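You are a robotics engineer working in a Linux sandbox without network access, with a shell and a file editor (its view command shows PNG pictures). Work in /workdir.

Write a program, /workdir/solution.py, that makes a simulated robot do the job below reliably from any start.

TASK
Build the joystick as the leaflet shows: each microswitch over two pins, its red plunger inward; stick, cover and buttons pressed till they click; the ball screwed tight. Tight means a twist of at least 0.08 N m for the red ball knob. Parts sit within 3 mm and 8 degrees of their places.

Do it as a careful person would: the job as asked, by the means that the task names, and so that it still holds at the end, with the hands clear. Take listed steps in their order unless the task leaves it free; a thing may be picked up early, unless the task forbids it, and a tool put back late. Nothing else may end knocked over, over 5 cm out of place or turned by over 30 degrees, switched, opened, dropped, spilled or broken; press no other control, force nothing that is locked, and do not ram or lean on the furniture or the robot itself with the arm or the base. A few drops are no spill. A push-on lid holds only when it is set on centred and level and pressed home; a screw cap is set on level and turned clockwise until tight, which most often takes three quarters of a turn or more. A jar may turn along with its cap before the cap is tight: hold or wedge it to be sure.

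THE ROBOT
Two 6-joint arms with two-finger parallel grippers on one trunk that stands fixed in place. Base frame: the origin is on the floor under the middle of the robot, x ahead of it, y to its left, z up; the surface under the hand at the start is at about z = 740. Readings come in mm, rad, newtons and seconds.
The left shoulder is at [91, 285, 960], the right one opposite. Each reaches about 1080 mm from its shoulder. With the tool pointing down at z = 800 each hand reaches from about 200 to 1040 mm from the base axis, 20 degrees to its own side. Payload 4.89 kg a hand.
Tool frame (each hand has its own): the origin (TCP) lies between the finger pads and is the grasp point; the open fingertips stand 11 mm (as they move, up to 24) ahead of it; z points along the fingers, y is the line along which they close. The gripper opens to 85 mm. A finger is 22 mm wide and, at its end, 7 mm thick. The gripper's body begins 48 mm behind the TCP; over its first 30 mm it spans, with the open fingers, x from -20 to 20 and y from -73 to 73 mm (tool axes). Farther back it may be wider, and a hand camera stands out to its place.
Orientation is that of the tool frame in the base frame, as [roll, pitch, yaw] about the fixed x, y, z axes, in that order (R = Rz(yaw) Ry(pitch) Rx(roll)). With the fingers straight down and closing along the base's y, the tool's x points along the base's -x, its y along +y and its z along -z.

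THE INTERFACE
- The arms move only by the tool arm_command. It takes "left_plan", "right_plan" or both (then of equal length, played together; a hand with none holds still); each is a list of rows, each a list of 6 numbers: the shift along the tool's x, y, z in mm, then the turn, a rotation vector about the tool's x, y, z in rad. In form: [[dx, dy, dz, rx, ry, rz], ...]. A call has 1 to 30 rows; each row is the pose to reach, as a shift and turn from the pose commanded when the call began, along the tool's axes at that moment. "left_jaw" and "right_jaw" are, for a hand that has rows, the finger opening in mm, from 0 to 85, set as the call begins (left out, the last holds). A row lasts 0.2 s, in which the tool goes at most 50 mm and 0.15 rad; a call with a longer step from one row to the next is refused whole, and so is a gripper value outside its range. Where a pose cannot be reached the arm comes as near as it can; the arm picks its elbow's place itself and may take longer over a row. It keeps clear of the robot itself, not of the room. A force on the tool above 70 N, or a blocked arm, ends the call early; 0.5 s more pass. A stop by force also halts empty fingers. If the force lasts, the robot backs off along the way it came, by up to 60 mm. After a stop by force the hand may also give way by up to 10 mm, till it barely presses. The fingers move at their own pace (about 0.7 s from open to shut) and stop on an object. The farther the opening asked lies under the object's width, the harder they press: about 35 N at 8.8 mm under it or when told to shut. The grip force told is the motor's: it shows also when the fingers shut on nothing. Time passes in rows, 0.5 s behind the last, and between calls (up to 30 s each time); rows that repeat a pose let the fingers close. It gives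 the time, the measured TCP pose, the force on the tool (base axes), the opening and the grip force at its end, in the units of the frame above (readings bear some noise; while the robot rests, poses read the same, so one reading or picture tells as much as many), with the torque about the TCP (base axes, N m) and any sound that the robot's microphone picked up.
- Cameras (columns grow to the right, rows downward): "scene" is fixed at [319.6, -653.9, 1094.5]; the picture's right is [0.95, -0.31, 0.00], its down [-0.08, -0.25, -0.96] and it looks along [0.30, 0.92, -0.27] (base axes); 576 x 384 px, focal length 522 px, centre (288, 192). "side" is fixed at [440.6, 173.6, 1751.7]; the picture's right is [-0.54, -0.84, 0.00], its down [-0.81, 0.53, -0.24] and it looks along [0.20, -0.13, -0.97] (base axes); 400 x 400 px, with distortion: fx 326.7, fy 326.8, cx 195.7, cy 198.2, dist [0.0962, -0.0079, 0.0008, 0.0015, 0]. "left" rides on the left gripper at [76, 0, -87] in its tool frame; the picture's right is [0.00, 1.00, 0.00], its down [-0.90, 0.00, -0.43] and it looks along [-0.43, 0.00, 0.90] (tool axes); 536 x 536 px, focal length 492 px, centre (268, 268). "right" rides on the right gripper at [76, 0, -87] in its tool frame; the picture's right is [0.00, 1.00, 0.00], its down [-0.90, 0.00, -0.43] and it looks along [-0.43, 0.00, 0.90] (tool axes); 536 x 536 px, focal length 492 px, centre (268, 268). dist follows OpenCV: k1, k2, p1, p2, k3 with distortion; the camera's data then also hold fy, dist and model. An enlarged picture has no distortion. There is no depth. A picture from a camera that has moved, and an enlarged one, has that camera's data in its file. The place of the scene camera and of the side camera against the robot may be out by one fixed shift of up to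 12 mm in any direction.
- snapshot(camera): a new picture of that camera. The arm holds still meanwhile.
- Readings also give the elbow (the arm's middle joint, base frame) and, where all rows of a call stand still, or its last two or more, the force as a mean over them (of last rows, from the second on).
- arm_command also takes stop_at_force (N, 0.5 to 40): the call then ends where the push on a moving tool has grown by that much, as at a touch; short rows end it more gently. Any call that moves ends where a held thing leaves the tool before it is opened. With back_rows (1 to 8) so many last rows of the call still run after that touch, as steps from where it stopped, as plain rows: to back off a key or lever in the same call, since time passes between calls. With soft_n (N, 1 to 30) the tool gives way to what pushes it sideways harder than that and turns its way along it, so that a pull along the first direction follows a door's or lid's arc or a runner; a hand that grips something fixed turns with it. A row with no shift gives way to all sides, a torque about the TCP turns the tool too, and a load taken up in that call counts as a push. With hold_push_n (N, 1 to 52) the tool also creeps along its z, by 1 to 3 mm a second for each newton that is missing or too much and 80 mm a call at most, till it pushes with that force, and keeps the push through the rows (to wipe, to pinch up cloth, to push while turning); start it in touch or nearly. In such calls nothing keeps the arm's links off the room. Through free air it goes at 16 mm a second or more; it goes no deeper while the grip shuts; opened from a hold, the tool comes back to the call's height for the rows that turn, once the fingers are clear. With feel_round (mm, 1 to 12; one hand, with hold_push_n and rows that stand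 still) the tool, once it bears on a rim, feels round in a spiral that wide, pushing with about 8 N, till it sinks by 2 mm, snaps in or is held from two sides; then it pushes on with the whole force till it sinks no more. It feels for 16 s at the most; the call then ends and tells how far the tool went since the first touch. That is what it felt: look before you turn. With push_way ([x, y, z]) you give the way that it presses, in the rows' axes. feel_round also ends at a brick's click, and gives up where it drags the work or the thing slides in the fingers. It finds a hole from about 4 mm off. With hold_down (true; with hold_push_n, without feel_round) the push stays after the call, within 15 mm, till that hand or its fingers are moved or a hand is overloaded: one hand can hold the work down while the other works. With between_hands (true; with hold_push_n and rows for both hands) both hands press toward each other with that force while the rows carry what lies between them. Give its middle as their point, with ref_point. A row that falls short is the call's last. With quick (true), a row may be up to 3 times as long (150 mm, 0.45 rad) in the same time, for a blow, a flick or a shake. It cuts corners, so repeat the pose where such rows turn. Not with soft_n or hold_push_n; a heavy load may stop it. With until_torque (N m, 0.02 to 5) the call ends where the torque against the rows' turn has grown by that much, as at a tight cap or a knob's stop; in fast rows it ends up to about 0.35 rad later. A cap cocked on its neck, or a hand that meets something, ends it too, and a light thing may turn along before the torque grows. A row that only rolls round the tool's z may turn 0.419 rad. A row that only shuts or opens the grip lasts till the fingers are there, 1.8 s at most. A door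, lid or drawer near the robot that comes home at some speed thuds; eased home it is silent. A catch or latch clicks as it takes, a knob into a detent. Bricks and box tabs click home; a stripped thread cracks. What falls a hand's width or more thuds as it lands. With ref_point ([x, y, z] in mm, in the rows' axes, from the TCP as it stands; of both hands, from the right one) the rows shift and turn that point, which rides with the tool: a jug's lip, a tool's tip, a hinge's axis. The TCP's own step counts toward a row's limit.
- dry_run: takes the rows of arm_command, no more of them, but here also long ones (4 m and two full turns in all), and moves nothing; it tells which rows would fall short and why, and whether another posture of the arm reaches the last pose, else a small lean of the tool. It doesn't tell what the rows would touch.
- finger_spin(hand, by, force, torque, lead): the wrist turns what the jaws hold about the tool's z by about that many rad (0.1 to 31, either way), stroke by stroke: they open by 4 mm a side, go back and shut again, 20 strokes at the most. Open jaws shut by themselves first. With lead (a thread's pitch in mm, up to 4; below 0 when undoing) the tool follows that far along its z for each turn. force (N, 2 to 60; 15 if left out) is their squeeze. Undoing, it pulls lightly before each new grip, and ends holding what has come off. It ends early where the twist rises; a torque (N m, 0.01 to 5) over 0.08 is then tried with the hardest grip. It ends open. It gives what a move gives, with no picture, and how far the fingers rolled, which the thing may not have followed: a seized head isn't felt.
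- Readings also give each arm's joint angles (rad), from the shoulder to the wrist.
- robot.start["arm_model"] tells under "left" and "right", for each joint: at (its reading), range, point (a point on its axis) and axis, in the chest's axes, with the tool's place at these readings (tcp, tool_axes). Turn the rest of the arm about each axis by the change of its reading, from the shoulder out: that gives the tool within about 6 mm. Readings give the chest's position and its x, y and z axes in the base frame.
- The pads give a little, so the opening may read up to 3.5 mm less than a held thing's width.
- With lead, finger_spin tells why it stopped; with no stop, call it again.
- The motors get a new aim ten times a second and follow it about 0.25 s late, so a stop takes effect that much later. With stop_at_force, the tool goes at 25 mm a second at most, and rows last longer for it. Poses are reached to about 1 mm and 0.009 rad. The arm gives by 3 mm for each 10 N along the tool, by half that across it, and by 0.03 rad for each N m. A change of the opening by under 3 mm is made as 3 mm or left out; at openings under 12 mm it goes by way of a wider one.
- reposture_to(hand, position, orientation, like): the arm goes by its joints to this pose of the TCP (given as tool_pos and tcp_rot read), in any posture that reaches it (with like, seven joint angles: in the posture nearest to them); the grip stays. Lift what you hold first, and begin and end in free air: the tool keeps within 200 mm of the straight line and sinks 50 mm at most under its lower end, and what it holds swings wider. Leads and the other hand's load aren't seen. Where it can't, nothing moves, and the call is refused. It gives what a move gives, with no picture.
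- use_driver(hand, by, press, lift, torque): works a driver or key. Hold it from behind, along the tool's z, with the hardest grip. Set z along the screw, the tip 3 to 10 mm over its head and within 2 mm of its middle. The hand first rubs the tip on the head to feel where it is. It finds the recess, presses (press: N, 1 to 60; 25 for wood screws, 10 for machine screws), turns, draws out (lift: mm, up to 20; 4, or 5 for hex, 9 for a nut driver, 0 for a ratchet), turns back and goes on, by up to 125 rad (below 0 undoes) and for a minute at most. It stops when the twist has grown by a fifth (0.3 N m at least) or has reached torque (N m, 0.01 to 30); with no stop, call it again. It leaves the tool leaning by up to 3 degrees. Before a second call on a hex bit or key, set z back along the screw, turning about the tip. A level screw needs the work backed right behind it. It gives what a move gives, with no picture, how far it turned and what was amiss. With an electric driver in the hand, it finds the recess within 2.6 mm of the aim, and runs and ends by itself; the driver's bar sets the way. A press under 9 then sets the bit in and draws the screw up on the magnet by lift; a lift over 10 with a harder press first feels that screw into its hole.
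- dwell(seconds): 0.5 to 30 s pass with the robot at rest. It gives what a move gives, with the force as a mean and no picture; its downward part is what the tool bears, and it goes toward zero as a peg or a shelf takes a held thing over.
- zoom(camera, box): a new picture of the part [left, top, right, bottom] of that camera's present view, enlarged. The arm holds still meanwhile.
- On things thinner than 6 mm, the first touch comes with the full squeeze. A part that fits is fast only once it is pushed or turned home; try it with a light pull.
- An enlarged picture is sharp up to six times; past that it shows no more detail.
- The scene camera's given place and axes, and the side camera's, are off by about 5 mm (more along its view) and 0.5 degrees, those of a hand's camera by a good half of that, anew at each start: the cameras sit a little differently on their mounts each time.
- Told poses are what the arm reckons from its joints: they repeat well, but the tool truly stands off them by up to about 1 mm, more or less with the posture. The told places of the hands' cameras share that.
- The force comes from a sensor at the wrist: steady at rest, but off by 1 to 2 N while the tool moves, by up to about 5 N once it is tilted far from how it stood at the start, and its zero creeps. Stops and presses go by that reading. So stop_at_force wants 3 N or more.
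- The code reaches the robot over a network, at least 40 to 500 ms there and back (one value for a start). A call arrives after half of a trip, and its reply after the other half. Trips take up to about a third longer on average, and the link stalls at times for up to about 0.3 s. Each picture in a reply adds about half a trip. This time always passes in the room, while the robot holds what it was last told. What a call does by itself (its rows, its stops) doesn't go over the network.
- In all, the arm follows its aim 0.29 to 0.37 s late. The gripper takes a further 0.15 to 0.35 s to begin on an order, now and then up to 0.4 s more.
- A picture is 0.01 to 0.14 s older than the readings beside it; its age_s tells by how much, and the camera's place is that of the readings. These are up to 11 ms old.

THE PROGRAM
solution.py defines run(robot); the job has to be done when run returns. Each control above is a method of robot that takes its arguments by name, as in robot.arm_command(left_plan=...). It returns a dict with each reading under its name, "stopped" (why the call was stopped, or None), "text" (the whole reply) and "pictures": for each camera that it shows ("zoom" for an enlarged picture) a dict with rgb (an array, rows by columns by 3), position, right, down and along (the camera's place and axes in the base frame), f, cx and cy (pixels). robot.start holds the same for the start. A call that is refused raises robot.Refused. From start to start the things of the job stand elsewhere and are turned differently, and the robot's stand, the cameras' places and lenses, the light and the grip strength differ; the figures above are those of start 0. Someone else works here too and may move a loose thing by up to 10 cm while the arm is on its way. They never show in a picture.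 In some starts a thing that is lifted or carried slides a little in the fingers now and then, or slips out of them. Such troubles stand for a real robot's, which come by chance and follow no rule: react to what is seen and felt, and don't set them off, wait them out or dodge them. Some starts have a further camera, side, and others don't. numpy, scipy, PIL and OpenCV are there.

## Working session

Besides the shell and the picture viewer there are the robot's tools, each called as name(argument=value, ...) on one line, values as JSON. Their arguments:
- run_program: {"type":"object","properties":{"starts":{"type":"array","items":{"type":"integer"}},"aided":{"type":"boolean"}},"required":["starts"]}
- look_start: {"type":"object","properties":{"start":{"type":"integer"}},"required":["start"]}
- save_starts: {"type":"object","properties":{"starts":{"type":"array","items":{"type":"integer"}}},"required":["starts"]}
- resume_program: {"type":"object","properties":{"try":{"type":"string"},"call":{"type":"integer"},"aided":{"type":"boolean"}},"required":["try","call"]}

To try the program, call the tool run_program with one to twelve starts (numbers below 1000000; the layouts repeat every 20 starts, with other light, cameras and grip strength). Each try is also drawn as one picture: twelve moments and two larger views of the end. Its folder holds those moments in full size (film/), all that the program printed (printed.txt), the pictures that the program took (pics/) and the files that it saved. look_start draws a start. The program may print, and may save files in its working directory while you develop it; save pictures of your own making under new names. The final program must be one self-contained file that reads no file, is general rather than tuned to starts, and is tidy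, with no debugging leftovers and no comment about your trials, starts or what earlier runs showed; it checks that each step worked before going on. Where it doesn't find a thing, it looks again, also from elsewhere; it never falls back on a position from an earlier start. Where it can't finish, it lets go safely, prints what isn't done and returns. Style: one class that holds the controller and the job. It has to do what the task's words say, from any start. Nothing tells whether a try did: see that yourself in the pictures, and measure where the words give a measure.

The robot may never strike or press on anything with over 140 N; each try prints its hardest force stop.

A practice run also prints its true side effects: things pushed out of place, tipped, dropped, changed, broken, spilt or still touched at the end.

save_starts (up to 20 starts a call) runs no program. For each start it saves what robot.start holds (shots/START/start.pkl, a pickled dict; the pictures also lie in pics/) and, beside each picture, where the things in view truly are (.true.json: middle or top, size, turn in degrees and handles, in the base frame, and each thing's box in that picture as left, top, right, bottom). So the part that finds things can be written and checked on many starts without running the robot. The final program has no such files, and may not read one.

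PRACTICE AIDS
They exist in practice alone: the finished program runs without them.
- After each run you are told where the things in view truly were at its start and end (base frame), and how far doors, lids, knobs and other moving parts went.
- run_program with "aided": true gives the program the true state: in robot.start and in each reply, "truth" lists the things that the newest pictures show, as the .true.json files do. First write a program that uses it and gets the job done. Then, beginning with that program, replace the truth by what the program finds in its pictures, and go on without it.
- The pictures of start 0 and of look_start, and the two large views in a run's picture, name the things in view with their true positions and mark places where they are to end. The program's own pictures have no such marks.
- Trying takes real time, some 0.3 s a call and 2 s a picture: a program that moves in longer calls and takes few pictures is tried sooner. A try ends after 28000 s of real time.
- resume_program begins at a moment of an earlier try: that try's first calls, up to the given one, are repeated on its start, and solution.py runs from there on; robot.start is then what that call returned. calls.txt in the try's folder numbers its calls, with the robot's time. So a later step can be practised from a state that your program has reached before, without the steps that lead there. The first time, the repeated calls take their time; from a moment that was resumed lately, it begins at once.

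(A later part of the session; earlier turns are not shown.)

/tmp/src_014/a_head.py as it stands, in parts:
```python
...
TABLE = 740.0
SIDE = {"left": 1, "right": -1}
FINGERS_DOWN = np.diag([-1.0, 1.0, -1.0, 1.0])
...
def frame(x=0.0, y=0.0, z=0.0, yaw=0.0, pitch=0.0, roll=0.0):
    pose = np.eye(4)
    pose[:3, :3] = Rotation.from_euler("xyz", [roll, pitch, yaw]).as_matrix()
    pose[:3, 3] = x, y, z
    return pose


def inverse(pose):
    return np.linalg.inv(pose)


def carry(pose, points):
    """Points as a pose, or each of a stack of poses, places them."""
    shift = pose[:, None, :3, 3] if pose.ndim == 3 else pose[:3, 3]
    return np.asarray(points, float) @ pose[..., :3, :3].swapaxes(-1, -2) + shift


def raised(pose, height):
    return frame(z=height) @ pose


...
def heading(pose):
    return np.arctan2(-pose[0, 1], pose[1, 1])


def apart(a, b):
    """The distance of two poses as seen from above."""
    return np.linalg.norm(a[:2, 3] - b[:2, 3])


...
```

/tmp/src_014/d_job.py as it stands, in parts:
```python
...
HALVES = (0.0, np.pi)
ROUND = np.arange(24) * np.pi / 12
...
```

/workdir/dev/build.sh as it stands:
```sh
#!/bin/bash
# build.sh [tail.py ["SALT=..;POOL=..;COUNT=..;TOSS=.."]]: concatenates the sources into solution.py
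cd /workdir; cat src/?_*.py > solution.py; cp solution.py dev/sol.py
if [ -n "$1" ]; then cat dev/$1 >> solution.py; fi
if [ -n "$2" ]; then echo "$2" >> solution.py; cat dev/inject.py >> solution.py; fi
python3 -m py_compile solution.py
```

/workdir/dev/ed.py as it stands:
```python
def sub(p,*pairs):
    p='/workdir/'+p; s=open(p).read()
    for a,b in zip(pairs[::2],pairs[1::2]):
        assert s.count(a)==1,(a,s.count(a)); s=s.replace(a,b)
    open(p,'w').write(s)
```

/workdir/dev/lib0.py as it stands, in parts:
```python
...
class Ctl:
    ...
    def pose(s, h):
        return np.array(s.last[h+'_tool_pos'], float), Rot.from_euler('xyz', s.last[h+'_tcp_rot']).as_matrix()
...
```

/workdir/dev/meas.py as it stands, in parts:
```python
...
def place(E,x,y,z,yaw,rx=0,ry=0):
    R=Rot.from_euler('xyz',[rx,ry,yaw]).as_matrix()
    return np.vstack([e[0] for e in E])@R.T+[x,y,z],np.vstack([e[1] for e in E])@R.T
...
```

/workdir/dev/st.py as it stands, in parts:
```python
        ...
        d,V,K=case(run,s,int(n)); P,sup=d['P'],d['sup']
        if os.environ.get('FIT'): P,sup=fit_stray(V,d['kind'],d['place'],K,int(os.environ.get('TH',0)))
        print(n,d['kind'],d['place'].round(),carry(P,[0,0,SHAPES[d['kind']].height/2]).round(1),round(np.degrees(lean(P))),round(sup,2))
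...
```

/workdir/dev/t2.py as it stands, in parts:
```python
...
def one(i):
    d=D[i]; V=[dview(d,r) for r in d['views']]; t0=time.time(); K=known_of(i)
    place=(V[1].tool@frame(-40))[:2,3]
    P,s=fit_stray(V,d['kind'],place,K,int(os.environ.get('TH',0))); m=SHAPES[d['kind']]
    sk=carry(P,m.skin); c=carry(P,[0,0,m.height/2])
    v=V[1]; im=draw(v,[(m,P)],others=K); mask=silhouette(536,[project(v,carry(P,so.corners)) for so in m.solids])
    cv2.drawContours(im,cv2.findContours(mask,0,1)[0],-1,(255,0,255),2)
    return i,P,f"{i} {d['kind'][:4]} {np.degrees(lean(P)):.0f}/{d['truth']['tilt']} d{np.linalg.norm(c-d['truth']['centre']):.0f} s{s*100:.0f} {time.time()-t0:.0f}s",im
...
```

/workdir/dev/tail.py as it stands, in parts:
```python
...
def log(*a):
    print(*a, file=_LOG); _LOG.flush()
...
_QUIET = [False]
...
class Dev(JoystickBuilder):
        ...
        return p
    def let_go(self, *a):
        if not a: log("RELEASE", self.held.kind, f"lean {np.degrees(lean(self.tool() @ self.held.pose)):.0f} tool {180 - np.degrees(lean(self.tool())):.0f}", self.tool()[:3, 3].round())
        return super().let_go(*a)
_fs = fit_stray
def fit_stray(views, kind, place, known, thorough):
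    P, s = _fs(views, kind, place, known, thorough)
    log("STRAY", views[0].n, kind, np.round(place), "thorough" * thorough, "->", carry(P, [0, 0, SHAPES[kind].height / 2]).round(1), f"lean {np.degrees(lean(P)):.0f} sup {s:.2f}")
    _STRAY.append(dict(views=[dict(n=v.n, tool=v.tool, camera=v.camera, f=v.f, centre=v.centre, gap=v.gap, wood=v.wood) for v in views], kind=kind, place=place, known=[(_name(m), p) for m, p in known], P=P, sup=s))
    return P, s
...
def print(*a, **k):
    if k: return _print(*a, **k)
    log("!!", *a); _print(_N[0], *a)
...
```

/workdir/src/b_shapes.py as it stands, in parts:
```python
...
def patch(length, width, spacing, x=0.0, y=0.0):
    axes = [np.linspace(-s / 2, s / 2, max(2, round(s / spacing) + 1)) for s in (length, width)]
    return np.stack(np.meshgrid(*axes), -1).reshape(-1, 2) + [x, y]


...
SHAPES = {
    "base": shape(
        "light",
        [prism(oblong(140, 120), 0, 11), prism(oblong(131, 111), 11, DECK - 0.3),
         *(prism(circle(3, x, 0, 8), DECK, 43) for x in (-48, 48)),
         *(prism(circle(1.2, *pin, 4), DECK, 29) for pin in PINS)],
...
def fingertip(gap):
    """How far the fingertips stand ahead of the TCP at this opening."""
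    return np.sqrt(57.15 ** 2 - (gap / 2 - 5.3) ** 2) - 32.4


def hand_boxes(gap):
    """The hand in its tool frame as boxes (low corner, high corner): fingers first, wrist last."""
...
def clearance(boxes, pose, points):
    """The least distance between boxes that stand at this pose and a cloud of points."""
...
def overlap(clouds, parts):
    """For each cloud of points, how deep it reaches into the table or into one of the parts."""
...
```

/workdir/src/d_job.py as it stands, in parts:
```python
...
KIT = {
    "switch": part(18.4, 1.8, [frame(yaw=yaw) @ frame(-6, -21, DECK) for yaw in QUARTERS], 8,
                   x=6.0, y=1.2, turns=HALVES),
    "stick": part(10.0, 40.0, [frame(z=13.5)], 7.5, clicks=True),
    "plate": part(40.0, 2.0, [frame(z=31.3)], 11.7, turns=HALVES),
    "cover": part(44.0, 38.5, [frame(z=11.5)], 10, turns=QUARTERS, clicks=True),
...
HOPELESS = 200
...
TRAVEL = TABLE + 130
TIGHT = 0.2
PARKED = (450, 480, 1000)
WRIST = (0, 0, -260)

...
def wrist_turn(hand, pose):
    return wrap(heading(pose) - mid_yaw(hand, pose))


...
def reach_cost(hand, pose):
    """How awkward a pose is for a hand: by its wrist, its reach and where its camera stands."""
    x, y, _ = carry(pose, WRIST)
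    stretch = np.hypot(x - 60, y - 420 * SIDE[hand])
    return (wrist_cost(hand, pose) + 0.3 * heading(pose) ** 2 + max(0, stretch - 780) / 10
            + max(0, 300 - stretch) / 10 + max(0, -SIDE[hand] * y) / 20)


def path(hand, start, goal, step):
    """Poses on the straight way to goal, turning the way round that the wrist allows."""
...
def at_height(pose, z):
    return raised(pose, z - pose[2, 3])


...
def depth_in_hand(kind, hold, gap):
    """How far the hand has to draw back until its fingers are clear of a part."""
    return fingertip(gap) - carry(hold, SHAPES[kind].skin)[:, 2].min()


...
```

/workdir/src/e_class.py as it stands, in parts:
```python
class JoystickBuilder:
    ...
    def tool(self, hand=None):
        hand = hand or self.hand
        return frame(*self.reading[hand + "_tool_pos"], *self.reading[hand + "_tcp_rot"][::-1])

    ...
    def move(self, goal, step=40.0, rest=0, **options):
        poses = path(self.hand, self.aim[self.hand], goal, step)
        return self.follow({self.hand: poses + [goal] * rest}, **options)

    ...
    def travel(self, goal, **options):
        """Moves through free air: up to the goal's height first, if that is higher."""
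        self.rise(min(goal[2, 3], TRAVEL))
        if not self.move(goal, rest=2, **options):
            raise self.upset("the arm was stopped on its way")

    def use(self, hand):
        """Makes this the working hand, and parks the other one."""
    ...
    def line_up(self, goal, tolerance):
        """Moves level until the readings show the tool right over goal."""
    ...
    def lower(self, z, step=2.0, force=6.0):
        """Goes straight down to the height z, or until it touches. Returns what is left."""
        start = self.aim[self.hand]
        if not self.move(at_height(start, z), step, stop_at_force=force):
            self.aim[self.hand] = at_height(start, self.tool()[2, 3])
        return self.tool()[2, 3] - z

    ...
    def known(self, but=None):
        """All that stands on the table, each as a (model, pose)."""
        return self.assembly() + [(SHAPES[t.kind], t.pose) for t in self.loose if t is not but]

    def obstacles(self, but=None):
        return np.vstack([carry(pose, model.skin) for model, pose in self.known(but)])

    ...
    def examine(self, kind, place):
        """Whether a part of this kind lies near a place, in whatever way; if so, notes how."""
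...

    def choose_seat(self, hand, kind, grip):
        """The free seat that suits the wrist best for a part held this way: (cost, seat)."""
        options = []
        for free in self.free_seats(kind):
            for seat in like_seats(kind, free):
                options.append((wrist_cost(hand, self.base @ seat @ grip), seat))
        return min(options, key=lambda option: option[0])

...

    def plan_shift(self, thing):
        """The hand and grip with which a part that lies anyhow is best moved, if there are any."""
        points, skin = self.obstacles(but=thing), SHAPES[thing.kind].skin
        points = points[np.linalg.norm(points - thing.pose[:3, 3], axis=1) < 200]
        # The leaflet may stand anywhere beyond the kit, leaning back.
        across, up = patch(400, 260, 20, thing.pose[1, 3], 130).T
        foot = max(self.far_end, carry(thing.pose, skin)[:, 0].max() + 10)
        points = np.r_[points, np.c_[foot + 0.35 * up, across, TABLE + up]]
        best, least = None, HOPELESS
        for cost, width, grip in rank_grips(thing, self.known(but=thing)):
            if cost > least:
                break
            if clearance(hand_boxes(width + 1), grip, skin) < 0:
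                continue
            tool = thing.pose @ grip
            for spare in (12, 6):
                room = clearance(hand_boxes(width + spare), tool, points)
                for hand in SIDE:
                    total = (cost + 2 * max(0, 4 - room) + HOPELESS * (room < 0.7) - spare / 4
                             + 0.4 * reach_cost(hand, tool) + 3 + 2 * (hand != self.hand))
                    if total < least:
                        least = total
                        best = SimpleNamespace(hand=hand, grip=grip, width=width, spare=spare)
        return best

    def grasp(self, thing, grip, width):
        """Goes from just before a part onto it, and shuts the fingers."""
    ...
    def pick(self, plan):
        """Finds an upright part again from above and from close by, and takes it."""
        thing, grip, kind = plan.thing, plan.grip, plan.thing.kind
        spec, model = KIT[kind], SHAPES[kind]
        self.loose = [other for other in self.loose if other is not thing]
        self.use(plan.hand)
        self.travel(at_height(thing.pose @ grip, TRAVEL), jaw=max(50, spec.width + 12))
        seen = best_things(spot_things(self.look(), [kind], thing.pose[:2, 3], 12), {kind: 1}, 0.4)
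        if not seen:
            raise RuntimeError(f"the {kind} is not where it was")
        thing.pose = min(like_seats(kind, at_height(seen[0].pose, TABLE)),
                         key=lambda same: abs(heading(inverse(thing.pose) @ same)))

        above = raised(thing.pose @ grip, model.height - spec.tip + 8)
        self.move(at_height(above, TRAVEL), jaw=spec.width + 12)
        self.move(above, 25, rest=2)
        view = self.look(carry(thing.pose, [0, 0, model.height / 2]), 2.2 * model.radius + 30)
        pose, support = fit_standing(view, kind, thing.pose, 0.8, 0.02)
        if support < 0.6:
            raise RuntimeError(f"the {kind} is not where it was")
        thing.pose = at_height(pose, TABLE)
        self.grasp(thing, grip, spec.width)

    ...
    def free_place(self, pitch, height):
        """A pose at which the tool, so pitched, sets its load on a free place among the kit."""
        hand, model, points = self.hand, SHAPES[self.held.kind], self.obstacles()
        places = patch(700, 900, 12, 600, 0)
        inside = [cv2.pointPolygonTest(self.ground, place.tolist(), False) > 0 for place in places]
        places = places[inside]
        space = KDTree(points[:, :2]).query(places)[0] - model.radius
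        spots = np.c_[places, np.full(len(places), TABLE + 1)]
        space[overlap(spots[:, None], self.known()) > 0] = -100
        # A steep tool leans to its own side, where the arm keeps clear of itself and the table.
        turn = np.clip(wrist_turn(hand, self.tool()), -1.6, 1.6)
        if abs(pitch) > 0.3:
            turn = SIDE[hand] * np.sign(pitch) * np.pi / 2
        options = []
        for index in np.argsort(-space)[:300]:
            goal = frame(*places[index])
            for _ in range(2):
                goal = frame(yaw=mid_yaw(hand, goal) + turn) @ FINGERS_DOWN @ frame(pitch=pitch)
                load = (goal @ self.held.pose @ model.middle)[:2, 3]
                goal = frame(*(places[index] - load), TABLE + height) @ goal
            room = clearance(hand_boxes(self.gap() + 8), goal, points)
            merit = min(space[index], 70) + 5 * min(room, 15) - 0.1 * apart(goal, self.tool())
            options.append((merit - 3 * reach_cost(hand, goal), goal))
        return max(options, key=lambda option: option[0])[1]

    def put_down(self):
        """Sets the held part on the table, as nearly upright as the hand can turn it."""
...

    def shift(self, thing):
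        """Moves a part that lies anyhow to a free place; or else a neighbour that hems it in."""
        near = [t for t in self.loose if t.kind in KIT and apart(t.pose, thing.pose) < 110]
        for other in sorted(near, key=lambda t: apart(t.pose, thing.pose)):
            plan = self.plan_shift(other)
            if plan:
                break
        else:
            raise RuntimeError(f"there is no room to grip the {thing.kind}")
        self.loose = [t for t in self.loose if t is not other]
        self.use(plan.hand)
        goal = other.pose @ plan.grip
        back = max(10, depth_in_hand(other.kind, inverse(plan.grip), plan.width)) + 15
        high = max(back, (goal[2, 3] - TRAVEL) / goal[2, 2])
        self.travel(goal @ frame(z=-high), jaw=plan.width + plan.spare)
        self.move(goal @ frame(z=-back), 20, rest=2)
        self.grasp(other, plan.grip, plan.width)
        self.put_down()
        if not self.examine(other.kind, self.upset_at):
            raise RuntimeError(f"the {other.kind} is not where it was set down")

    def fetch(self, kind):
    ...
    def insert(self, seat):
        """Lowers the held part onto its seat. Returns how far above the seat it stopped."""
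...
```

```bash
cd /workdir; python3 - <<'E'
import sys; sys.path.insert(0,'dev')
from ed import sub
sub('src/e_class.py','''        # A steep tool leans to its own side, where the arm keeps clear of itself and the table.
        turn = np.clip(wrist_turn(hand, self.tool()), -1.6, 1.6)
        if abs(pitch) > 0.3:
            turn = SIDE[hand] * np.sign(pitch) * np.pi / 2
''','''        # The tool leans to its own side, where the arm keeps clear of itself and the leaflet.
        turn = SIDE[hand] * np.copysign(np.pi / 2, pitch)
''')
sub('src/e_class.py','''            merit = min(space[index], 70) + 5 * min(room, 15) - 0.1 * apart(goal, self.tool())
            options.append((merit - 3 * reach_cost(hand, goal), goal))
''','''            way = apart(frame(*places[index]), self.tool() @ self.held.pose @ model.middle)
            merit = (min(space[index], 70) + 5 * min(room, 15) - 0.1 * way - 40 * (way < 50)
                     - 0.3 * max(0, goal[0, 3] + 160 - self.far_end) - 3 * reach_cost(hand, goal))
            options.append((merit, goal))
''')
sub('src/e_class.py','''    def plan_shift(self, thing):
        """The hand and grip with which a part that lies anyhow is best moved, if there are any."""
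        points, skin = self.obstacles(but=thing), SHAPES[thing.kind].skin
        points = points[np.linalg.norm(points - thing.pose[:3, 3], axis=1) < 200]
        # The leaflet may stand anywhere beyond the kit, leaning back.
        across, up = patch(400, 260, 20, thing.pose[1, 3], 130).T
        foot = max(self.far_end, carry(thing.pose, skin)[:, 0].max() + 10)
        points = np.r_[points, np.c_[foot + 0.35 * up, across, TABLE + up]]
        best, least = None, HOPELESS
''','''    def surroundings(self, thing):
        """Points on all that is near a part, and where the leaflet may lean beyond the kit."""
        points = self.obstacles(but=thing)
        points = points[np.linalg.norm(points - thing.pose[:3, 3], axis=1) < 220]
        across, up = patch(400, 260, 20, thing.pose[1, 3], 130).T
        foot = max(self.far_end, carry(thing.pose, SHAPES[thing.kind].skin)[:, 0].max() + 10)
        return np.r_[points, np.c_[foot + 0.35 * up, across, TABLE + up]]

    def plan_shift(self, thing):
        """The hand and grip with which a part that lies anyhow is best moved, if there are any."""
        points, skin = self.surroundings(thing), SHAPES[thing.kind].skin
        best, least = None, HOPELESS
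''')
sub('src/e_class.py','''    def shift(self, thing):
        """Moves a part that lies anyhow to a free place; or else a neighbour that hems it in."""
        near = [t for t in self.loose if t.kind in KIT and apart(t.pose, thing.pose) < 110]
        for other in sorted(near, key=lambda t: apart(t.pose, thing.pose)):
            plan = self.plan_shift(other)
            if plan:
                break
        else:
            raise RuntimeError(f"there is no room to grip the {thing.kind}")
        self.loose = [t for t in self.loose if t is not other]
        self.use(plan.hand)
        goal = other.pose @ plan.grip
        back = max(10, depth_in_hand(other.kind, inverse(plan.grip), plan.width)) + 15
        high = max(back, (goal[2, 3] - TRAVEL) / goal[2, 2])
        self.travel(goal @ frame(z=-high), jaw=plan.width + plan.spare)
        self.move(goal @ frame(z=-back), 20, rest=2)
        self.grasp(other, plan.grip, plan.width)
        self.put_down()
        if not self.examine(other.kind, self.upset_at):
            raise RuntimeError(f"the {other.kind} is not where it was set down")
''','''    def lift_out(self, thing):
        """Sets a part that lies anyhow on a free place. Returns whether there was room to."""
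        plan = self.plan_shift(thing)
        if plan is None:
            return False
        self.forget(thing)
        self.use(plan.hand)
        goal = thing.pose @ plan.grip
        back = max(10, depth_in_hand(thing.kind, inverse(plan.grip), plan.width)) + 15
        high = max(back, (goal[2, 3] - TRAVEL) / goal[2, 2])
        self.travel(goal @ frame(z=-high), jaw=plan.width + plan.spare)
        self.move(goal @ frame(z=-back), 20, rest=2)
        self.grasp(thing, plan.grip, plan.width)
        self.put_down()
        return True

    def push_out(self, thing):
        """Pushes a part into the open with the shut fingers. Returns whether there was room to."""
        model, points = SHAPES[thing.kind], self.surroundings(thing)
        skin, middle = carry(thing.pose, model.skin), (thing.pose @ model.middle)[:3, 3]
        hand, best, least = "left" if middle[1] > 0 else "right", None, HOPELESS
        for yaw in heading(thing.pose) + ROUND:
            way = frame(yaw=yaw)[:3, 1]
            steps = np.outer(np.linspace(0, PUSH, 8), way)
            if overlap(skin + steps[:, None], self.known(but=thing)).max() > 2:
                continue
            behind = middle + way * (((skin - middle) @ way).min() - 15)
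            space = KDTree(points).query(skin + steps[-1])[0].mean()
            for flip in HALVES:
                start = frame(*behind[:2], TABLE + 2.5 + fingertip(0), yaw + flip) @ FINGERS_DOWN
                room = min(clearance(hand_boxes(0), frame(*step) @ start, points) for step in steps)
                cost = HOPELESS * (room < 1.5) + reach_cost(hand, start) - min(room, 8) - space / 3
                if cost < least and room >= 1.5:
                    best, least = (start, steps[-1]), cost
        if best is None or skin[:, 2].min() > TABLE + 3:
            return False
        start, push = best
        self.forget(thing)
        self.use(hand)
        self.travel(at_height(start, TRAVEL), jaw=0)
        self.move(raised(start, 35), 20, rest=2)
        self.line_up(start, 0.7)
        self.upset_at = middle
        if self.lower(start[2, 3], 3.0) < 2:
            self.move(frame(*push) @ self.aim[hand], 5, stop_at_force=6.0)
            self.upset_at = middle + (self.tool() - start)[:3, 3] - push * 8 / PUSH
            self.move(frame(*push * -0.1) @ self.aim[hand])
        return True

    def shift(self, thing):
        """Gets a part that lies anyhow into the open; or else a neighbour that hems it in."""
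        near = [t for t in self.loose if t.kind in KIT and apart(t.pose, thing.pose) < 110]
        for other in sorted(near, key=lambda t: apart(t.pose, thing.pose)):
            if self.lift_out(other) or self.push_out(other):
                if not self.examine(other.kind, self.upset_at):
                    raise RuntimeError(f"the {other.kind} is not where it was put")
                return
        raise RuntimeError(f"there is no room to grip the {thing.kind}")
''')
sub('src/e_class.py','''        self.loose = [other for other in self.loose if other is not thing]
        self.use(plan.hand)
''','''        self.forget(thing)
        self.use(plan.hand)
''')
sub('src/e_class.py','''    def choose_seat(self''','''    def forget(self, thing):
        self.loose = [other for other in self.loose if other is not thing]

    def choose_seat(self''')
sub('src/e_class.py','''                cost = HOPELESS * (room < 1.5) + reach_cost(hand, start) - min(room, 8) - space / 3
''','''                cost = reach_cost(hand, start) - min(room, 8) - space / 3
''')
sub('src/d_job.py','''TIGHT = 0.2
''','''TIGHT = 0.2
PUSH = 70.0
''')
sub('dev/tail.py','''_fs = fit_stray
def fit_stray(views, kind, place, known, thorough):
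    P, s = _fs(views, kind, place, known, thorough)
    log("STRAY", views[0].n, kind, np.round(place), "thorough" * thorough, "->",''','''_fs = identify
def identify(views, kind, place, known, seats):
    _QUIET[0] = True; t0 = _time.time()
    try: P, s = _fs(views, kind, place, known, seats)
    finally: _QUIET[0] = False
    log("STRAY", views[0].n, kind, np.round(place), f"{_time.time() - t0:.0f}s", "->",''')
sub('dev/tail.py','''kind=kind, place=place, known''','''kind=kind, place=place, seats=seats, known''')
sub('dev/tail.py','''    def let_go(self, *a):''','''    def push_out(self, thing):
        r = super().push_out(thing); log("PLAN push", thing.kind, r, self.upset_at); return r
    def let_go(self, *a):''')
sub('dev/st.py','''P,sup=fit_stray(V,d['kind'],d['place'],K,int(os.environ.get('TH',0)))''','''P,sup=identify(V,d['kind'],d['place'],K,d.get('seats',[K[0][1]@s for s in KIT[d['kind']].seats]))''')
sub('dev/t2.py','''P,s=fit_stray(V,d['kind'],place,K,int(os.environ.get('TH',0)))''','''P,s=identify(V,d['kind'],np.r_[place,750],K,[])''')
E
cat dev/mock.py; dev/build.sh; cd dev; (FIT=1 NOEV=1 OMP_NUM_THREADS=1 python3 st.py 014 14 143 & FIT=1 NOEV=1 OMP_NUM_THREADS=1 python3 st.py 014 8 906 616; wait; FIT=1 NOEV=1 OMP_NUM_THREADS=1 python3 st.py 014 15 316 &  FIT=1 NOEV=1 OMP_NUM_THREADS=1 python3 st.py 014 7 124; wait); nproc
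```

```text
"""A kinematic stand-in that exercises the control flow and the regrasp planning. mock.py [starts]; env DROP=1"""
import off, sol, sys, os
from off import *
def settle(k,P):
    up=P[2,:3]; U=np.vstack([r[0] for r in RESTS[k]]); u=U[(U@up).argmax()]
    if k=='washer': u=np.array([0,0,1. if up[2]>0 else -1.])
    if k in('button','stick','ball') and abs(u[2])<.99: h=up[:2]/np.linalg.norm(up[:2]); u=np.r_[h*np.linalg.norm(u[:2]),u[2]]
    Q=P.copy(); Q[:3,:3]=P[:3,:3]@Rotation.align_vectors([up],[u])[0].as_matrix(); m=SHAPES[k].middle
    Q[:3,3]+=(P@m-Q@m)[:3,3]; return raised(Q,740-carry(Q,SHAPES[k].hull)[:,2].min())
class Robot:
    class Refused(Exception): pass
    def __init__(s,n):
        s.start=pickle.load(open(f'../shots/{n%20}/start.pkl','rb')); s.r={k:v for k,v in s.start.items() if k!='pictures'}
        s.T={h:toolof(s.r,h) for h in SIDE}; s.n=0; s.pic=s.start['pictures']['right']; s.W=[list(t) for t in truth(n)]; s.hold=None
        s.rng=np.random.default_rng(n); s.low=1e9
    def out(s,**k):
        s.n+=1; assert s.n<2500
        for h in SIDE:
            s.r[h+'_tool_pos']=s.T[h][:3,3].tolist(); s.r[h+'_tcp_rot']=Rotation.from_matrix(s.T[h][:3,:3]).as_euler('xyz').tolist()
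        return {**s.r,'stopped':None,'text':'',**k}
    def arm_command(s,**a):
        F={}; f=sys._getframe(1)
        while f: F.setdefault(f.f_code.co_name,f.f_locals); f=f.f_back
        for h in SIDE:
            if h+'_plan' in a:
                R=np.array(a[h+'_plan']); assert len(R)<=30; P=[np.eye(4)]+list(from_steps(R))
                for p,q in zip(P,P[1:]):
                    d=to_steps(inverse(p)@q); assert np.linalg.norm(d[:3])<=50 and np.linalg.norm(d[3:])<=.15,d
                s.T[h]=s.T[h]@P[-1]
                if h+'_jaw' in a:
                    j=a[h+'_jaw']; s.r[h+'_finger_gap']=j
                    if 'grasp' in F:
                        t=F['grasp']['thing']; w=min((w for w in s.W if w[0]==t.kind),key=lambda w:apart(w[1],t.pose)); s.W=[x for x in s.W if x is not w]
                        s.hold=(t.kind,inverse(s.T[h])@t.pose); s.r[h+'_finger_gap']=j+10
                        if 'shift' in F: print('   take',t.kind,h,'lean',round(np.degrees(lean(t.pose))),'w',j+10,'tilt',round(180-np.degrees(lean(s.T[h]))),end=' -> ')
                    elif 'put_down' in F:
                        k,H=s.hold; Q=s.T[h]@H; s.W.append([k,settle(k,Q)]); print('tilt',round(180-np.degrees(lean(s.T[h]))),'lean',round(np.degrees(lean(Q))),'drop',round(carry(Q,SHAPES[k].hull)[:,2].min()-736),Q[:2,3].round(),'head',round(np.degrees(heading(s.T[h]))))
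                if os.environ.get('DROP') and 'hover' in F and s.rng.random()<.2:
                    k,_=s.hold; b=F['hover']['self']; s.r[h+'_finger_gap']-=10
                    while 1:
                        Q=settle(k,from_steps(np.r_[b.base[:2,3]+s.rng.uniform(-150,150,2),760,Rotation.random(random_state=s.rng).as_rotvec()*(.1 if k in('plate','cover') else 1)]))
                        if KDTree(b.obstacles()).query(carry(Q,SHAPES[k].skin))[0].min()>4 and overlap(carry(raised(Q,.1),SHAPES[k].skin)[None],b.known())[0]==0: break
                    s.W.append([k,Q])
                s.r[h+'_ft_torque']=[0,0,.25*('until_torque' in a)]
        return s.out(text='heard: snap' if 'hold_push_n' in a else '')
    def snapshot(s,camera): return s.out(pictures={camera:s.pic})
    def zoom(s,camera,box): return s.out(pictures={'zoom':s.pic})
    def finger_spin(s,**a): return s.out(stopped='twist')
for n in map(int,sys.argv[1:]) if sys.argv[1:] else range(20):
    r=Robot(n); b=JoystickBuilder(r); mid=lambda k,P:(P@SHAPES[k].middle)[:3,3]
    sol.spot_things=lambda v,kinds,c,reach:[SimpleNamespace(kind=k,pose=P.copy(),quality=.9) for k,P in r.W if k in kinds and np.abs(P[:2,3]-c).max()<reach and lean(P)<.1]
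    sol.search_colours=lambda v,m,c,reach,floor:[(.9,raised(P,floor-740)) for k,P in r.W if k=='base']
    sol.spot_strays=lambda v,kind,known,pl:[(.5,mid(k,P)) for k,P in r.W if k==kind and all(apart(P,Q)>6 for _,Q in known)]
    def fs(V,kind,place,known,th):
        c=[P for k,P in r.W if k==kind and np.abs(mid(k,P)-place)[:2].max()<40 and all(apart(P,Q)>6 for _,Q in known)]
        return (c[0],.9) if c else (np.eye(4),.1)
    sol.fit_stray=fs; sol.fit_edges=lambda *a,**k:(np.eye(4),.9)
    t0=time.time(); b.build(); print(n,len(b.built),r.n,round(time.time()-t0,1))
906 ball [ 709. -126.  760.] [ 708.5 -128.4  757.3] 0 0.94
616 stick [722. -90. 781.] [721.3 -90.2 777.8] 0 0.99
143 switch [ 610. -178.  745.] [ 610.6 -177.5  745.1] 174 0.96
316 stick [649. -47. 760.] [647.8 -47.1 791.7] 0 0.91
124 switch [467. 276. 760.] [422.2 240.  772.3] 107 0.43
2
```

```bash
cd /workdir; python3 - <<'E'
import sys; sys.path.insert(0,'dev')
from ed import sub
sub('src/e_class.py','''.min() - 15)''','''.min() - 18)''',
'''middle + (self.tool() - start)[:3, 3] - push * 8 / PUSH''','''middle + 0.85 * (self.tool() - start)[:3, 3]''')
sub('dev/mock.py','''sol.fit_stray=fs;''','''sol.identify=fs;''',
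'''                    if 'grasp' in F:''','''                    if 'push_out' in F:
                        t=F['push_out']['thing']; w=min((w for w in s.W if w[0]==t.kind),key=lambda w:apart(w[1],t.pose)); w[1]=frame(*F['push_out']['push']*.85)@w[1]; print('   push',t.kind,F['push_out']['push'].round())
                    elif 'grasp' in F:''',
'''if 'shift' in F: print''','''if 'lift_out' in F: print''',
'''b.base[:2,3]+s.rng.uniform(-150,150,2)''','''b.base[:2,3]+s.rng.uniform(-120,120,2)''','''[0].min()>4 and''','''[0].min()>2 and''')
E
dev/build.sh; cd dev; export OMP_NUM_THREADS=1; (DROP=1 timeout 500 python3 mock.py 0 1 2 3 4 5 6 7 8 9 > /tmp/a.txt 2>&1 & DROP=1 timeout 500 python3 mock.py 10 11 12 13 14 15 16 17 18 19 > /tmp/b.txt 2>&1; wait); cat /tmp/a.txt /tmp/b.txt | grep -v "slipped out" | uniq | cut -c1-120 | head -120
```

```text
   take switch left lean 90 w 35.0 tilt 5 -> tilt 70 lean 15 drop 1 [552. -77.] head 77
   take switch left lean 90 w 16.0 tilt 40 -> tilt 18 lean 32 drop 0 [528. 165.] head -93
   take ball left lean 90 w 34.0 tilt 20 -> tilt 68 lean 2 drop 0 [660. 283.] head 114
0 11 399 8.4
   take switch right lean 180 w 35.0 tilt 5 -> tilt 70 lean 105 drop 4 [ 405. -179.] head -109
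   take switch right lean 90 w 35.0 tilt 5 -> tilt 70 lean 15 drop 1 [ 406. -247.] head -122
   take switch right lean 180 w 16.0 tilt 15 -> tilt 72 lean 93 drop 0 [ 405. -179.] head -110
   take switch right lean 90 w 16.0 tilt 30 -> tilt 30 lean 30 drop 0 [ 406. -248.] head 73
   take switch right lean 0 w 16.0 tilt 0 -> tilt 0 lean 0 drop 0 [ 564. -282.] head -90
   take stick right lean 97 w 10.0 tilt 27 -> tilt 70 lean 0 drop 0 [ 455. -198.] head -112
   take stick right lean 97 w 10.0 tilt 4 -> tilt 2 lean 98 drop 0 [ 553. -311.] head 92
   take stick right lean 97 w 10.0 tilt 27 -> tilt 70 lean 0 drop 0 [ 479. -246.] head -119
   take stick left lean 97 w 10.0 tilt 27 -> tilt 70 lean 0 drop 0 [ 419. -198.] head 62
   take button left lean 81 w 27.6 tilt 16 -> tilt 64 lean 1 drop 0 [515. 114.] head 96
1 11 580 20.5
   take switch right lean 180 w 16.0 tilt 15 -> tilt 72 lean 93 drop 0 [ 574. -275.] head -117
   take switch right lean 90 w 16.0 tilt 30 -> tilt 30 lean 30 drop 0 [ 623. -296.] head 74
   take button left lean 81 w 27.6 tilt 16 -> tilt 64 lean 1 drop 0 [672. 210.] head 105
   take button left lean 180 w 22.8 tilt 15 -> tilt 70 lean 95 drop 0 [474. 179.] head 106
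   take button left lean 81 w 27.6 tilt 16 -> tilt 64 lean 1 drop 0 [672. 210.] head 105
   take ball right lean 140 w 34.0 tilt 24 -> tilt 72 lean 68 drop 0 [ 511. -153.] head -101
   take ball right lean 65 w 34.0 tilt 10 -> tilt 54 lean 1 drop 0 [ 467. -174.] head -103
2 11 528 21.6
   take switch left lean 180 w 16.0 tilt 15 -> tilt 72 lean 93 drop 0 [ 505. -157.] head 69
   take switch right lean 90 w 16.0 tilt 10 -> tilt 68 lean 12 drop 0 [516. -55.] head -90
   take switch right lean 180 w 16.0 tilt 15 -> tilt 72 lean 93 drop 0 [ 455. -107.] head -97
   take switch right lean 90 w 16.0 tilt 30 -> tilt 30 lean 30 drop 0 [ 479. -153.] head 90
   take ball left lean 140 w 34.0 tilt 20 -> tilt 54 lean 66 drop 0 [484. 273.] head 115
   take ball left lean 65 w 34.0 tilt 35 -> tilt 30 lean 0 drop 0 [528. 294.] head -72
3 11 479 40.7
   take switch left lean 180 w 16.0 tilt 15 -> tilt 72 lean 93 drop 0 [405. 191.] head 112
   take switch left lean 90 w 16.0 tilt 30 -> tilt 30 lean 30 drop 0 [407. 189.] head -84
   take button left lean 81 w 27.6 tilt 16 -> tilt 64 lean 1 drop 0 [503. 222.] head 112
   take button left lean 180 w 22.8 tilt 25 -> tilt 64 lean 91 drop 0 [521. 227.] head 111
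   take button left lean 81 w 27.6 tilt 16 -> tilt 64 lean 1 drop 0 [491. 246.] head 116
   take button left lean 81 w 27.6 tilt 5 -> tilt 72 lean 8 drop 0 [478. 212.] head 112
   take ball left lean 140 w 34.0 tilt 14 -> tilt 64 lean 66 drop 0 [522. 238.] head 111
   take ball left lean 65 w 34.0 tilt 30 -> tilt 30 lean 5 drop 0 [491. 260.] head -76
4 11 766 33.4
   take switch left lean 90 w 16.0 tilt 15 -> tilt 62 lean 13 drop 0 [ 685. -137.] head 74
   take switch left lean 90 w 16.0 tilt 15 -> tilt 62 lean 13 drop 0 [ 516. -173.] head 67
   take washer left lean 180 w 38.0 tilt 40 -> tilt 72 lean 68 drop 0 [611. 225.] head 110
5 11 429 11.8
   take stick right lean 97 w 10.0 tilt 27 -> tilt 70 lean 0 drop 0 [491. -78.] head -93
   take stick left lean 97 w 10.0 tilt 29 -> tilt 70 lean 0 drop 0 [491. -30.] head 81
   take stick right lean 97 w 10.0 tilt 27 -> tilt 70 lean 0 drop 0 [491. -66.] head -92
   take ball left lean 140 w 34.0 tilt 10 -> tilt 68 lean 67 drop 0 [572. 179.] head 102
   take ball left lean 65 w 34.0 tilt 35 -> tilt 30 lean 0 drop 0 [636. 162.] head -89
6 11 467 16.7
   take switch left lean 90 w 16.0 tilt 25 -> tilt 46 lean 19 drop 0 [491. 224.] head 108
   take button left lean 81 w 22.8 tilt 25 -> tilt 44 lean 16 drop 7 [683. 275.] head 107
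   take ball left lean 140 w 34.0 tilt 21 -> tilt 72 lean 68 drop 0 [512. 277.] head 119
   take ball left lean 65 w 34.0 tilt 35 -> tilt 30 lean 0 drop 0 [564. 306.] head -72
7 11 416 11.7
   take stick left lean 97 w 10.0 tilt 27 -> tilt 70 lean 0 drop 0 [467. -18.] head 81
   take washer right lean 180 w 38.0 tilt 40 -> tilt 72 lean 68 drop 0 [468.  14.] head -82
   take ball left lean 140 w 34.0 tilt 15 -> tilt 58 lean 67 drop 0 [486. 226.] head 109
   take ball left lean 65 w 34.0 tilt 35 -> tilt 30 lean 0 drop 0 [528. 246.] head -78
   take ball left lean 65 w 34.0 tilt 15 -> tilt 50 lean 0 drop 0 [636. 234.] head 105
8 11 647 36.4
   take stick left lean 97 w 10.0 tilt 5 -> tilt 2 lean 97 drop 0 [558. 170.] head 82
   take stick left lean 97 w 10.0 tilt 27 -> tilt 70 lean 0 drop 0 [ 491. -186.] head 66
   take button left lean 81 w 29.0 tilt 9 -> tilt 4 lean 90 drop 0 [569. 220.] head -95
   take button left lean 81 w 27.6 tilt 21 -> tilt 58 lean 2 drop 0 [491. 235.] head 112
   take washer right lean 0 w 18.0 tilt 0 -> tilt 0 lean 0 drop 0 [ 491. -162.] head -75
9 11 461 15.9
   take switch right lean 90 w 16.0 tilt 15 -> tilt 46 lean 29 drop 0 [ 503. -128.] head -94
   take switch left lean 0 w 35.0 tilt 0 -> tilt 0 lean 0 drop 0 [467. -42.] head 54
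   take stick left lean 97 w 10.0 tilt 33 -> tilt 64 lean 1 drop 0 [467. -41.] head 78
   take button left lean 81 w 27.6 tilt 16 -> tilt 64 lean 1 drop 0 [491. 138.] head 100
   take button left lean 81 w 27.6 tilt 9 -> tilt 72 lean 8 drop 0 [491. 140.] head 101
10 11 526 15.5
   take switch right lean 0 w 16.0 tilt 5 -> tilt 4 lean 1 drop 0 [ 697. -282.] head -91
   take switch right lean 180 w 35.0 tilt 5 -> tilt 70 lean 105 drop 4 [ 574. -286.] head -118
   take switch right lean 90 w 35.0 tilt 5 -> tilt 70 lean 15 drop 1 [ 539. -247.] head -115
   take button right lean 180 w 22.8 tilt 15 -> tilt 70 lean 95 drop 0 [ 550. -108.] head -95
   take button right lean 81 w 27.6 tilt 16 -> tilt 64 lean 1 drop 0 [ 540. -150.] head -101
   take button right lean 81 w 27.6 tilt 16 -> tilt 64 lean 1 drop 0 [ 540. -138.] head -99
11 11 447 15.7
   take switch right lean 90 w 16.0 tilt 25 -> tilt 30 lean 35 drop 0 [ 648. -213.] head 84
   take switch left lean 180 w 18.4 tilt 5 -> tilt 4 lean 179 drop 0 [503. -42.] head -122
   take switch right lean 180 w 16.0 tilt 15 -> tilt 72 lean 93 drop 0 [503. -95.] head -96
   take switch right lean 90 w 16.0 tilt 10 -> tilt 68 lean 12 drop 0 [479. -43.] head -88
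   take stick right lean 97 w 10.0 tilt 26 -> tilt 72 lean 3 drop 0 [479. -44.] head -89
   take button left lean 81 w 22.8 tilt 23 -> tilt 46 lean 19 drop 7 [610. 240.] head 106
   take button left lean 81 w 22.8 tilt 25 -> tilt 44 lean 16 drop 7 [623. 239.] head 105
   take button right lean 81 w 27.6 tilt 16 -> tilt 64 lean 1 drop 0 [479. -42.] head -87
12 11 641 20.0
   take switch right lean 90 w 35.0 tilt 0 -> tilt 70 lean 20 drop 0 [636.  28.] head -83
   take switch right lean 90 w 16.0 tilt 40 -> tilt 30 lean 20 drop 0 [ 624. -320.] head 72
   take stick left lean 97 w 10.0 tilt 27 -> tilt 70 lean 0 drop 0 [624. -66.] head 80
13 11 400 7.9
   take button right lean 81 w 27.6 tilt 11 -> tilt 68 lean 2 drop 0 [ 491. -247.] head -117
   take button left lean 81 w 27.6 tilt 9 -> tilt 72 lean 3 drop 0 [588.  79.] head 93
   take button left lean 81 w 27.6 tilt 12 -> tilt 68 lean 2 drop 0 [552.  79.] head 93
   take washer right lean 180 w 38.0 tilt 40 -> tilt 72 lean 68 drop 0 [431. -94.] head -95
14 11 510 26.9
   take switch left lean 180 w 16.0 tilt 0 -> tilt 0 lean 180 drop 0 [503. -54.] head 54
   take switch right lean 180 w 16.0 tilt 15 -> tilt 72 lean 93 drop 0 [ 527. -107.] head -97
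   take switch right lean 90 w 16.0 tilt 30 -> tilt 30 lean 30 drop 0 [ 515. -165.] head 88
15 11 335 6.4
   take switch right lean 90 w 16.0 tilt 20 -> tilt 50 lean 20 drop 0 [ 757. -152.] head -96
   take switch left lean 90 w 16.0 tilt 25 -> tilt 30 lean 35 drop 0 [745. 213.] head -84
   take switch right lean 90 w 10.3 tilt 25 -> tilt 24 lean 90 drop 0 [ 762. -150.] head 92
   take switch right lean 90 w 16.0 tilt 15 -> tilt 62 lean 13 drop 0 [ 793. -187.] head -101
   take switch right lean 0 w 35.0 tilt 0 -> tilt 0 lean 0 drop 0 [ 757. -150.] head -79
   take button right lean 81 w 27.6 tilt 28 -> tilt 70 lean 5 drop 0 [564.  -8.] head -86
   take button right lean 81 w 27.6 tilt 21 -> tilt 58 lean 2 drop 0 [564. -67.] head -90
   take ball left lean 90 w 34.0 tilt 14 -> tilt 38 lean 67 drop 0 [734. 175.] head 93
   take ball left lean 65 w 34.0 tilt 10 -> tilt 54 lean 1 drop 0 [709. 198.] head 101
   take ball right lean 90 w 34.0 tilt 20 -> tilt 68 lean 2 drop 0 [ 576. -127.] head -98
16 11 794 28.1
   take switch right lean 180 w 16.0 tilt 15 -> tilt 72 lean 93 drop 0 [ 525. -263.] head -118
   take switch right lean 90 w 16.0 tilt 30 -> tilt 30 lean 30 drop 0 [480. -32.] head 104
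   take switch right lean 90 w 16.0 tilt 15 -> tilt 62 lean 13 drop 0 [479. -19.] head -84
   take switch right lean 0 w 35.0 tilt 5 -> tilt 4 lean 1 drop 0 [479. -78.] head -67
   take plate left lean 0 w 40.0 tilt 0 -> tilt 2 lean 2 drop 0 [467.   6.] head 56
   take button right lean 81 w 27.6 tilt 12 -> tilt 68 lean 2 drop 0 [467. -19.] head -85
   take ball right lean 65 w 34.0 tilt 15 -> tilt 50 lean 0 drop 0 [467. -30.] head -82
17 11 559 15.6
```

```bash
cd /workdir; grep -c "" /tmp/a.txt /tmp/b.txt; grep -hE "^[0-9]+ [0-9]+ |push|Not built|Error" /tmp/a.txt /tmp/b.txt | tr '\n' ';'; dev/build.sh tail.py "SALT=0;POOL=range(11);COUNT=3;TOSS=0.45"
```

```text
/tmp/a.txt:130
/tmp/b.txt:124
0 11 399 8.4;1 11 580 20.5;2 11 528 21.6;3 11 479 40.7;4 11 766 33.4;5 11 429 11.8;6 11 467 16.7;7 11 416 11.7;8 11 647 36.4;9 11 461 15.9;10 11 526 15.5;11 11 447 15.7;12 11 641 20.0;13 11 400 7.9;14 11 510 26.9;15 11 335 6.4;16 11 794 28.1;17 11 559 15.6;18 11 349 5.5;19 11 474 15.6;
```

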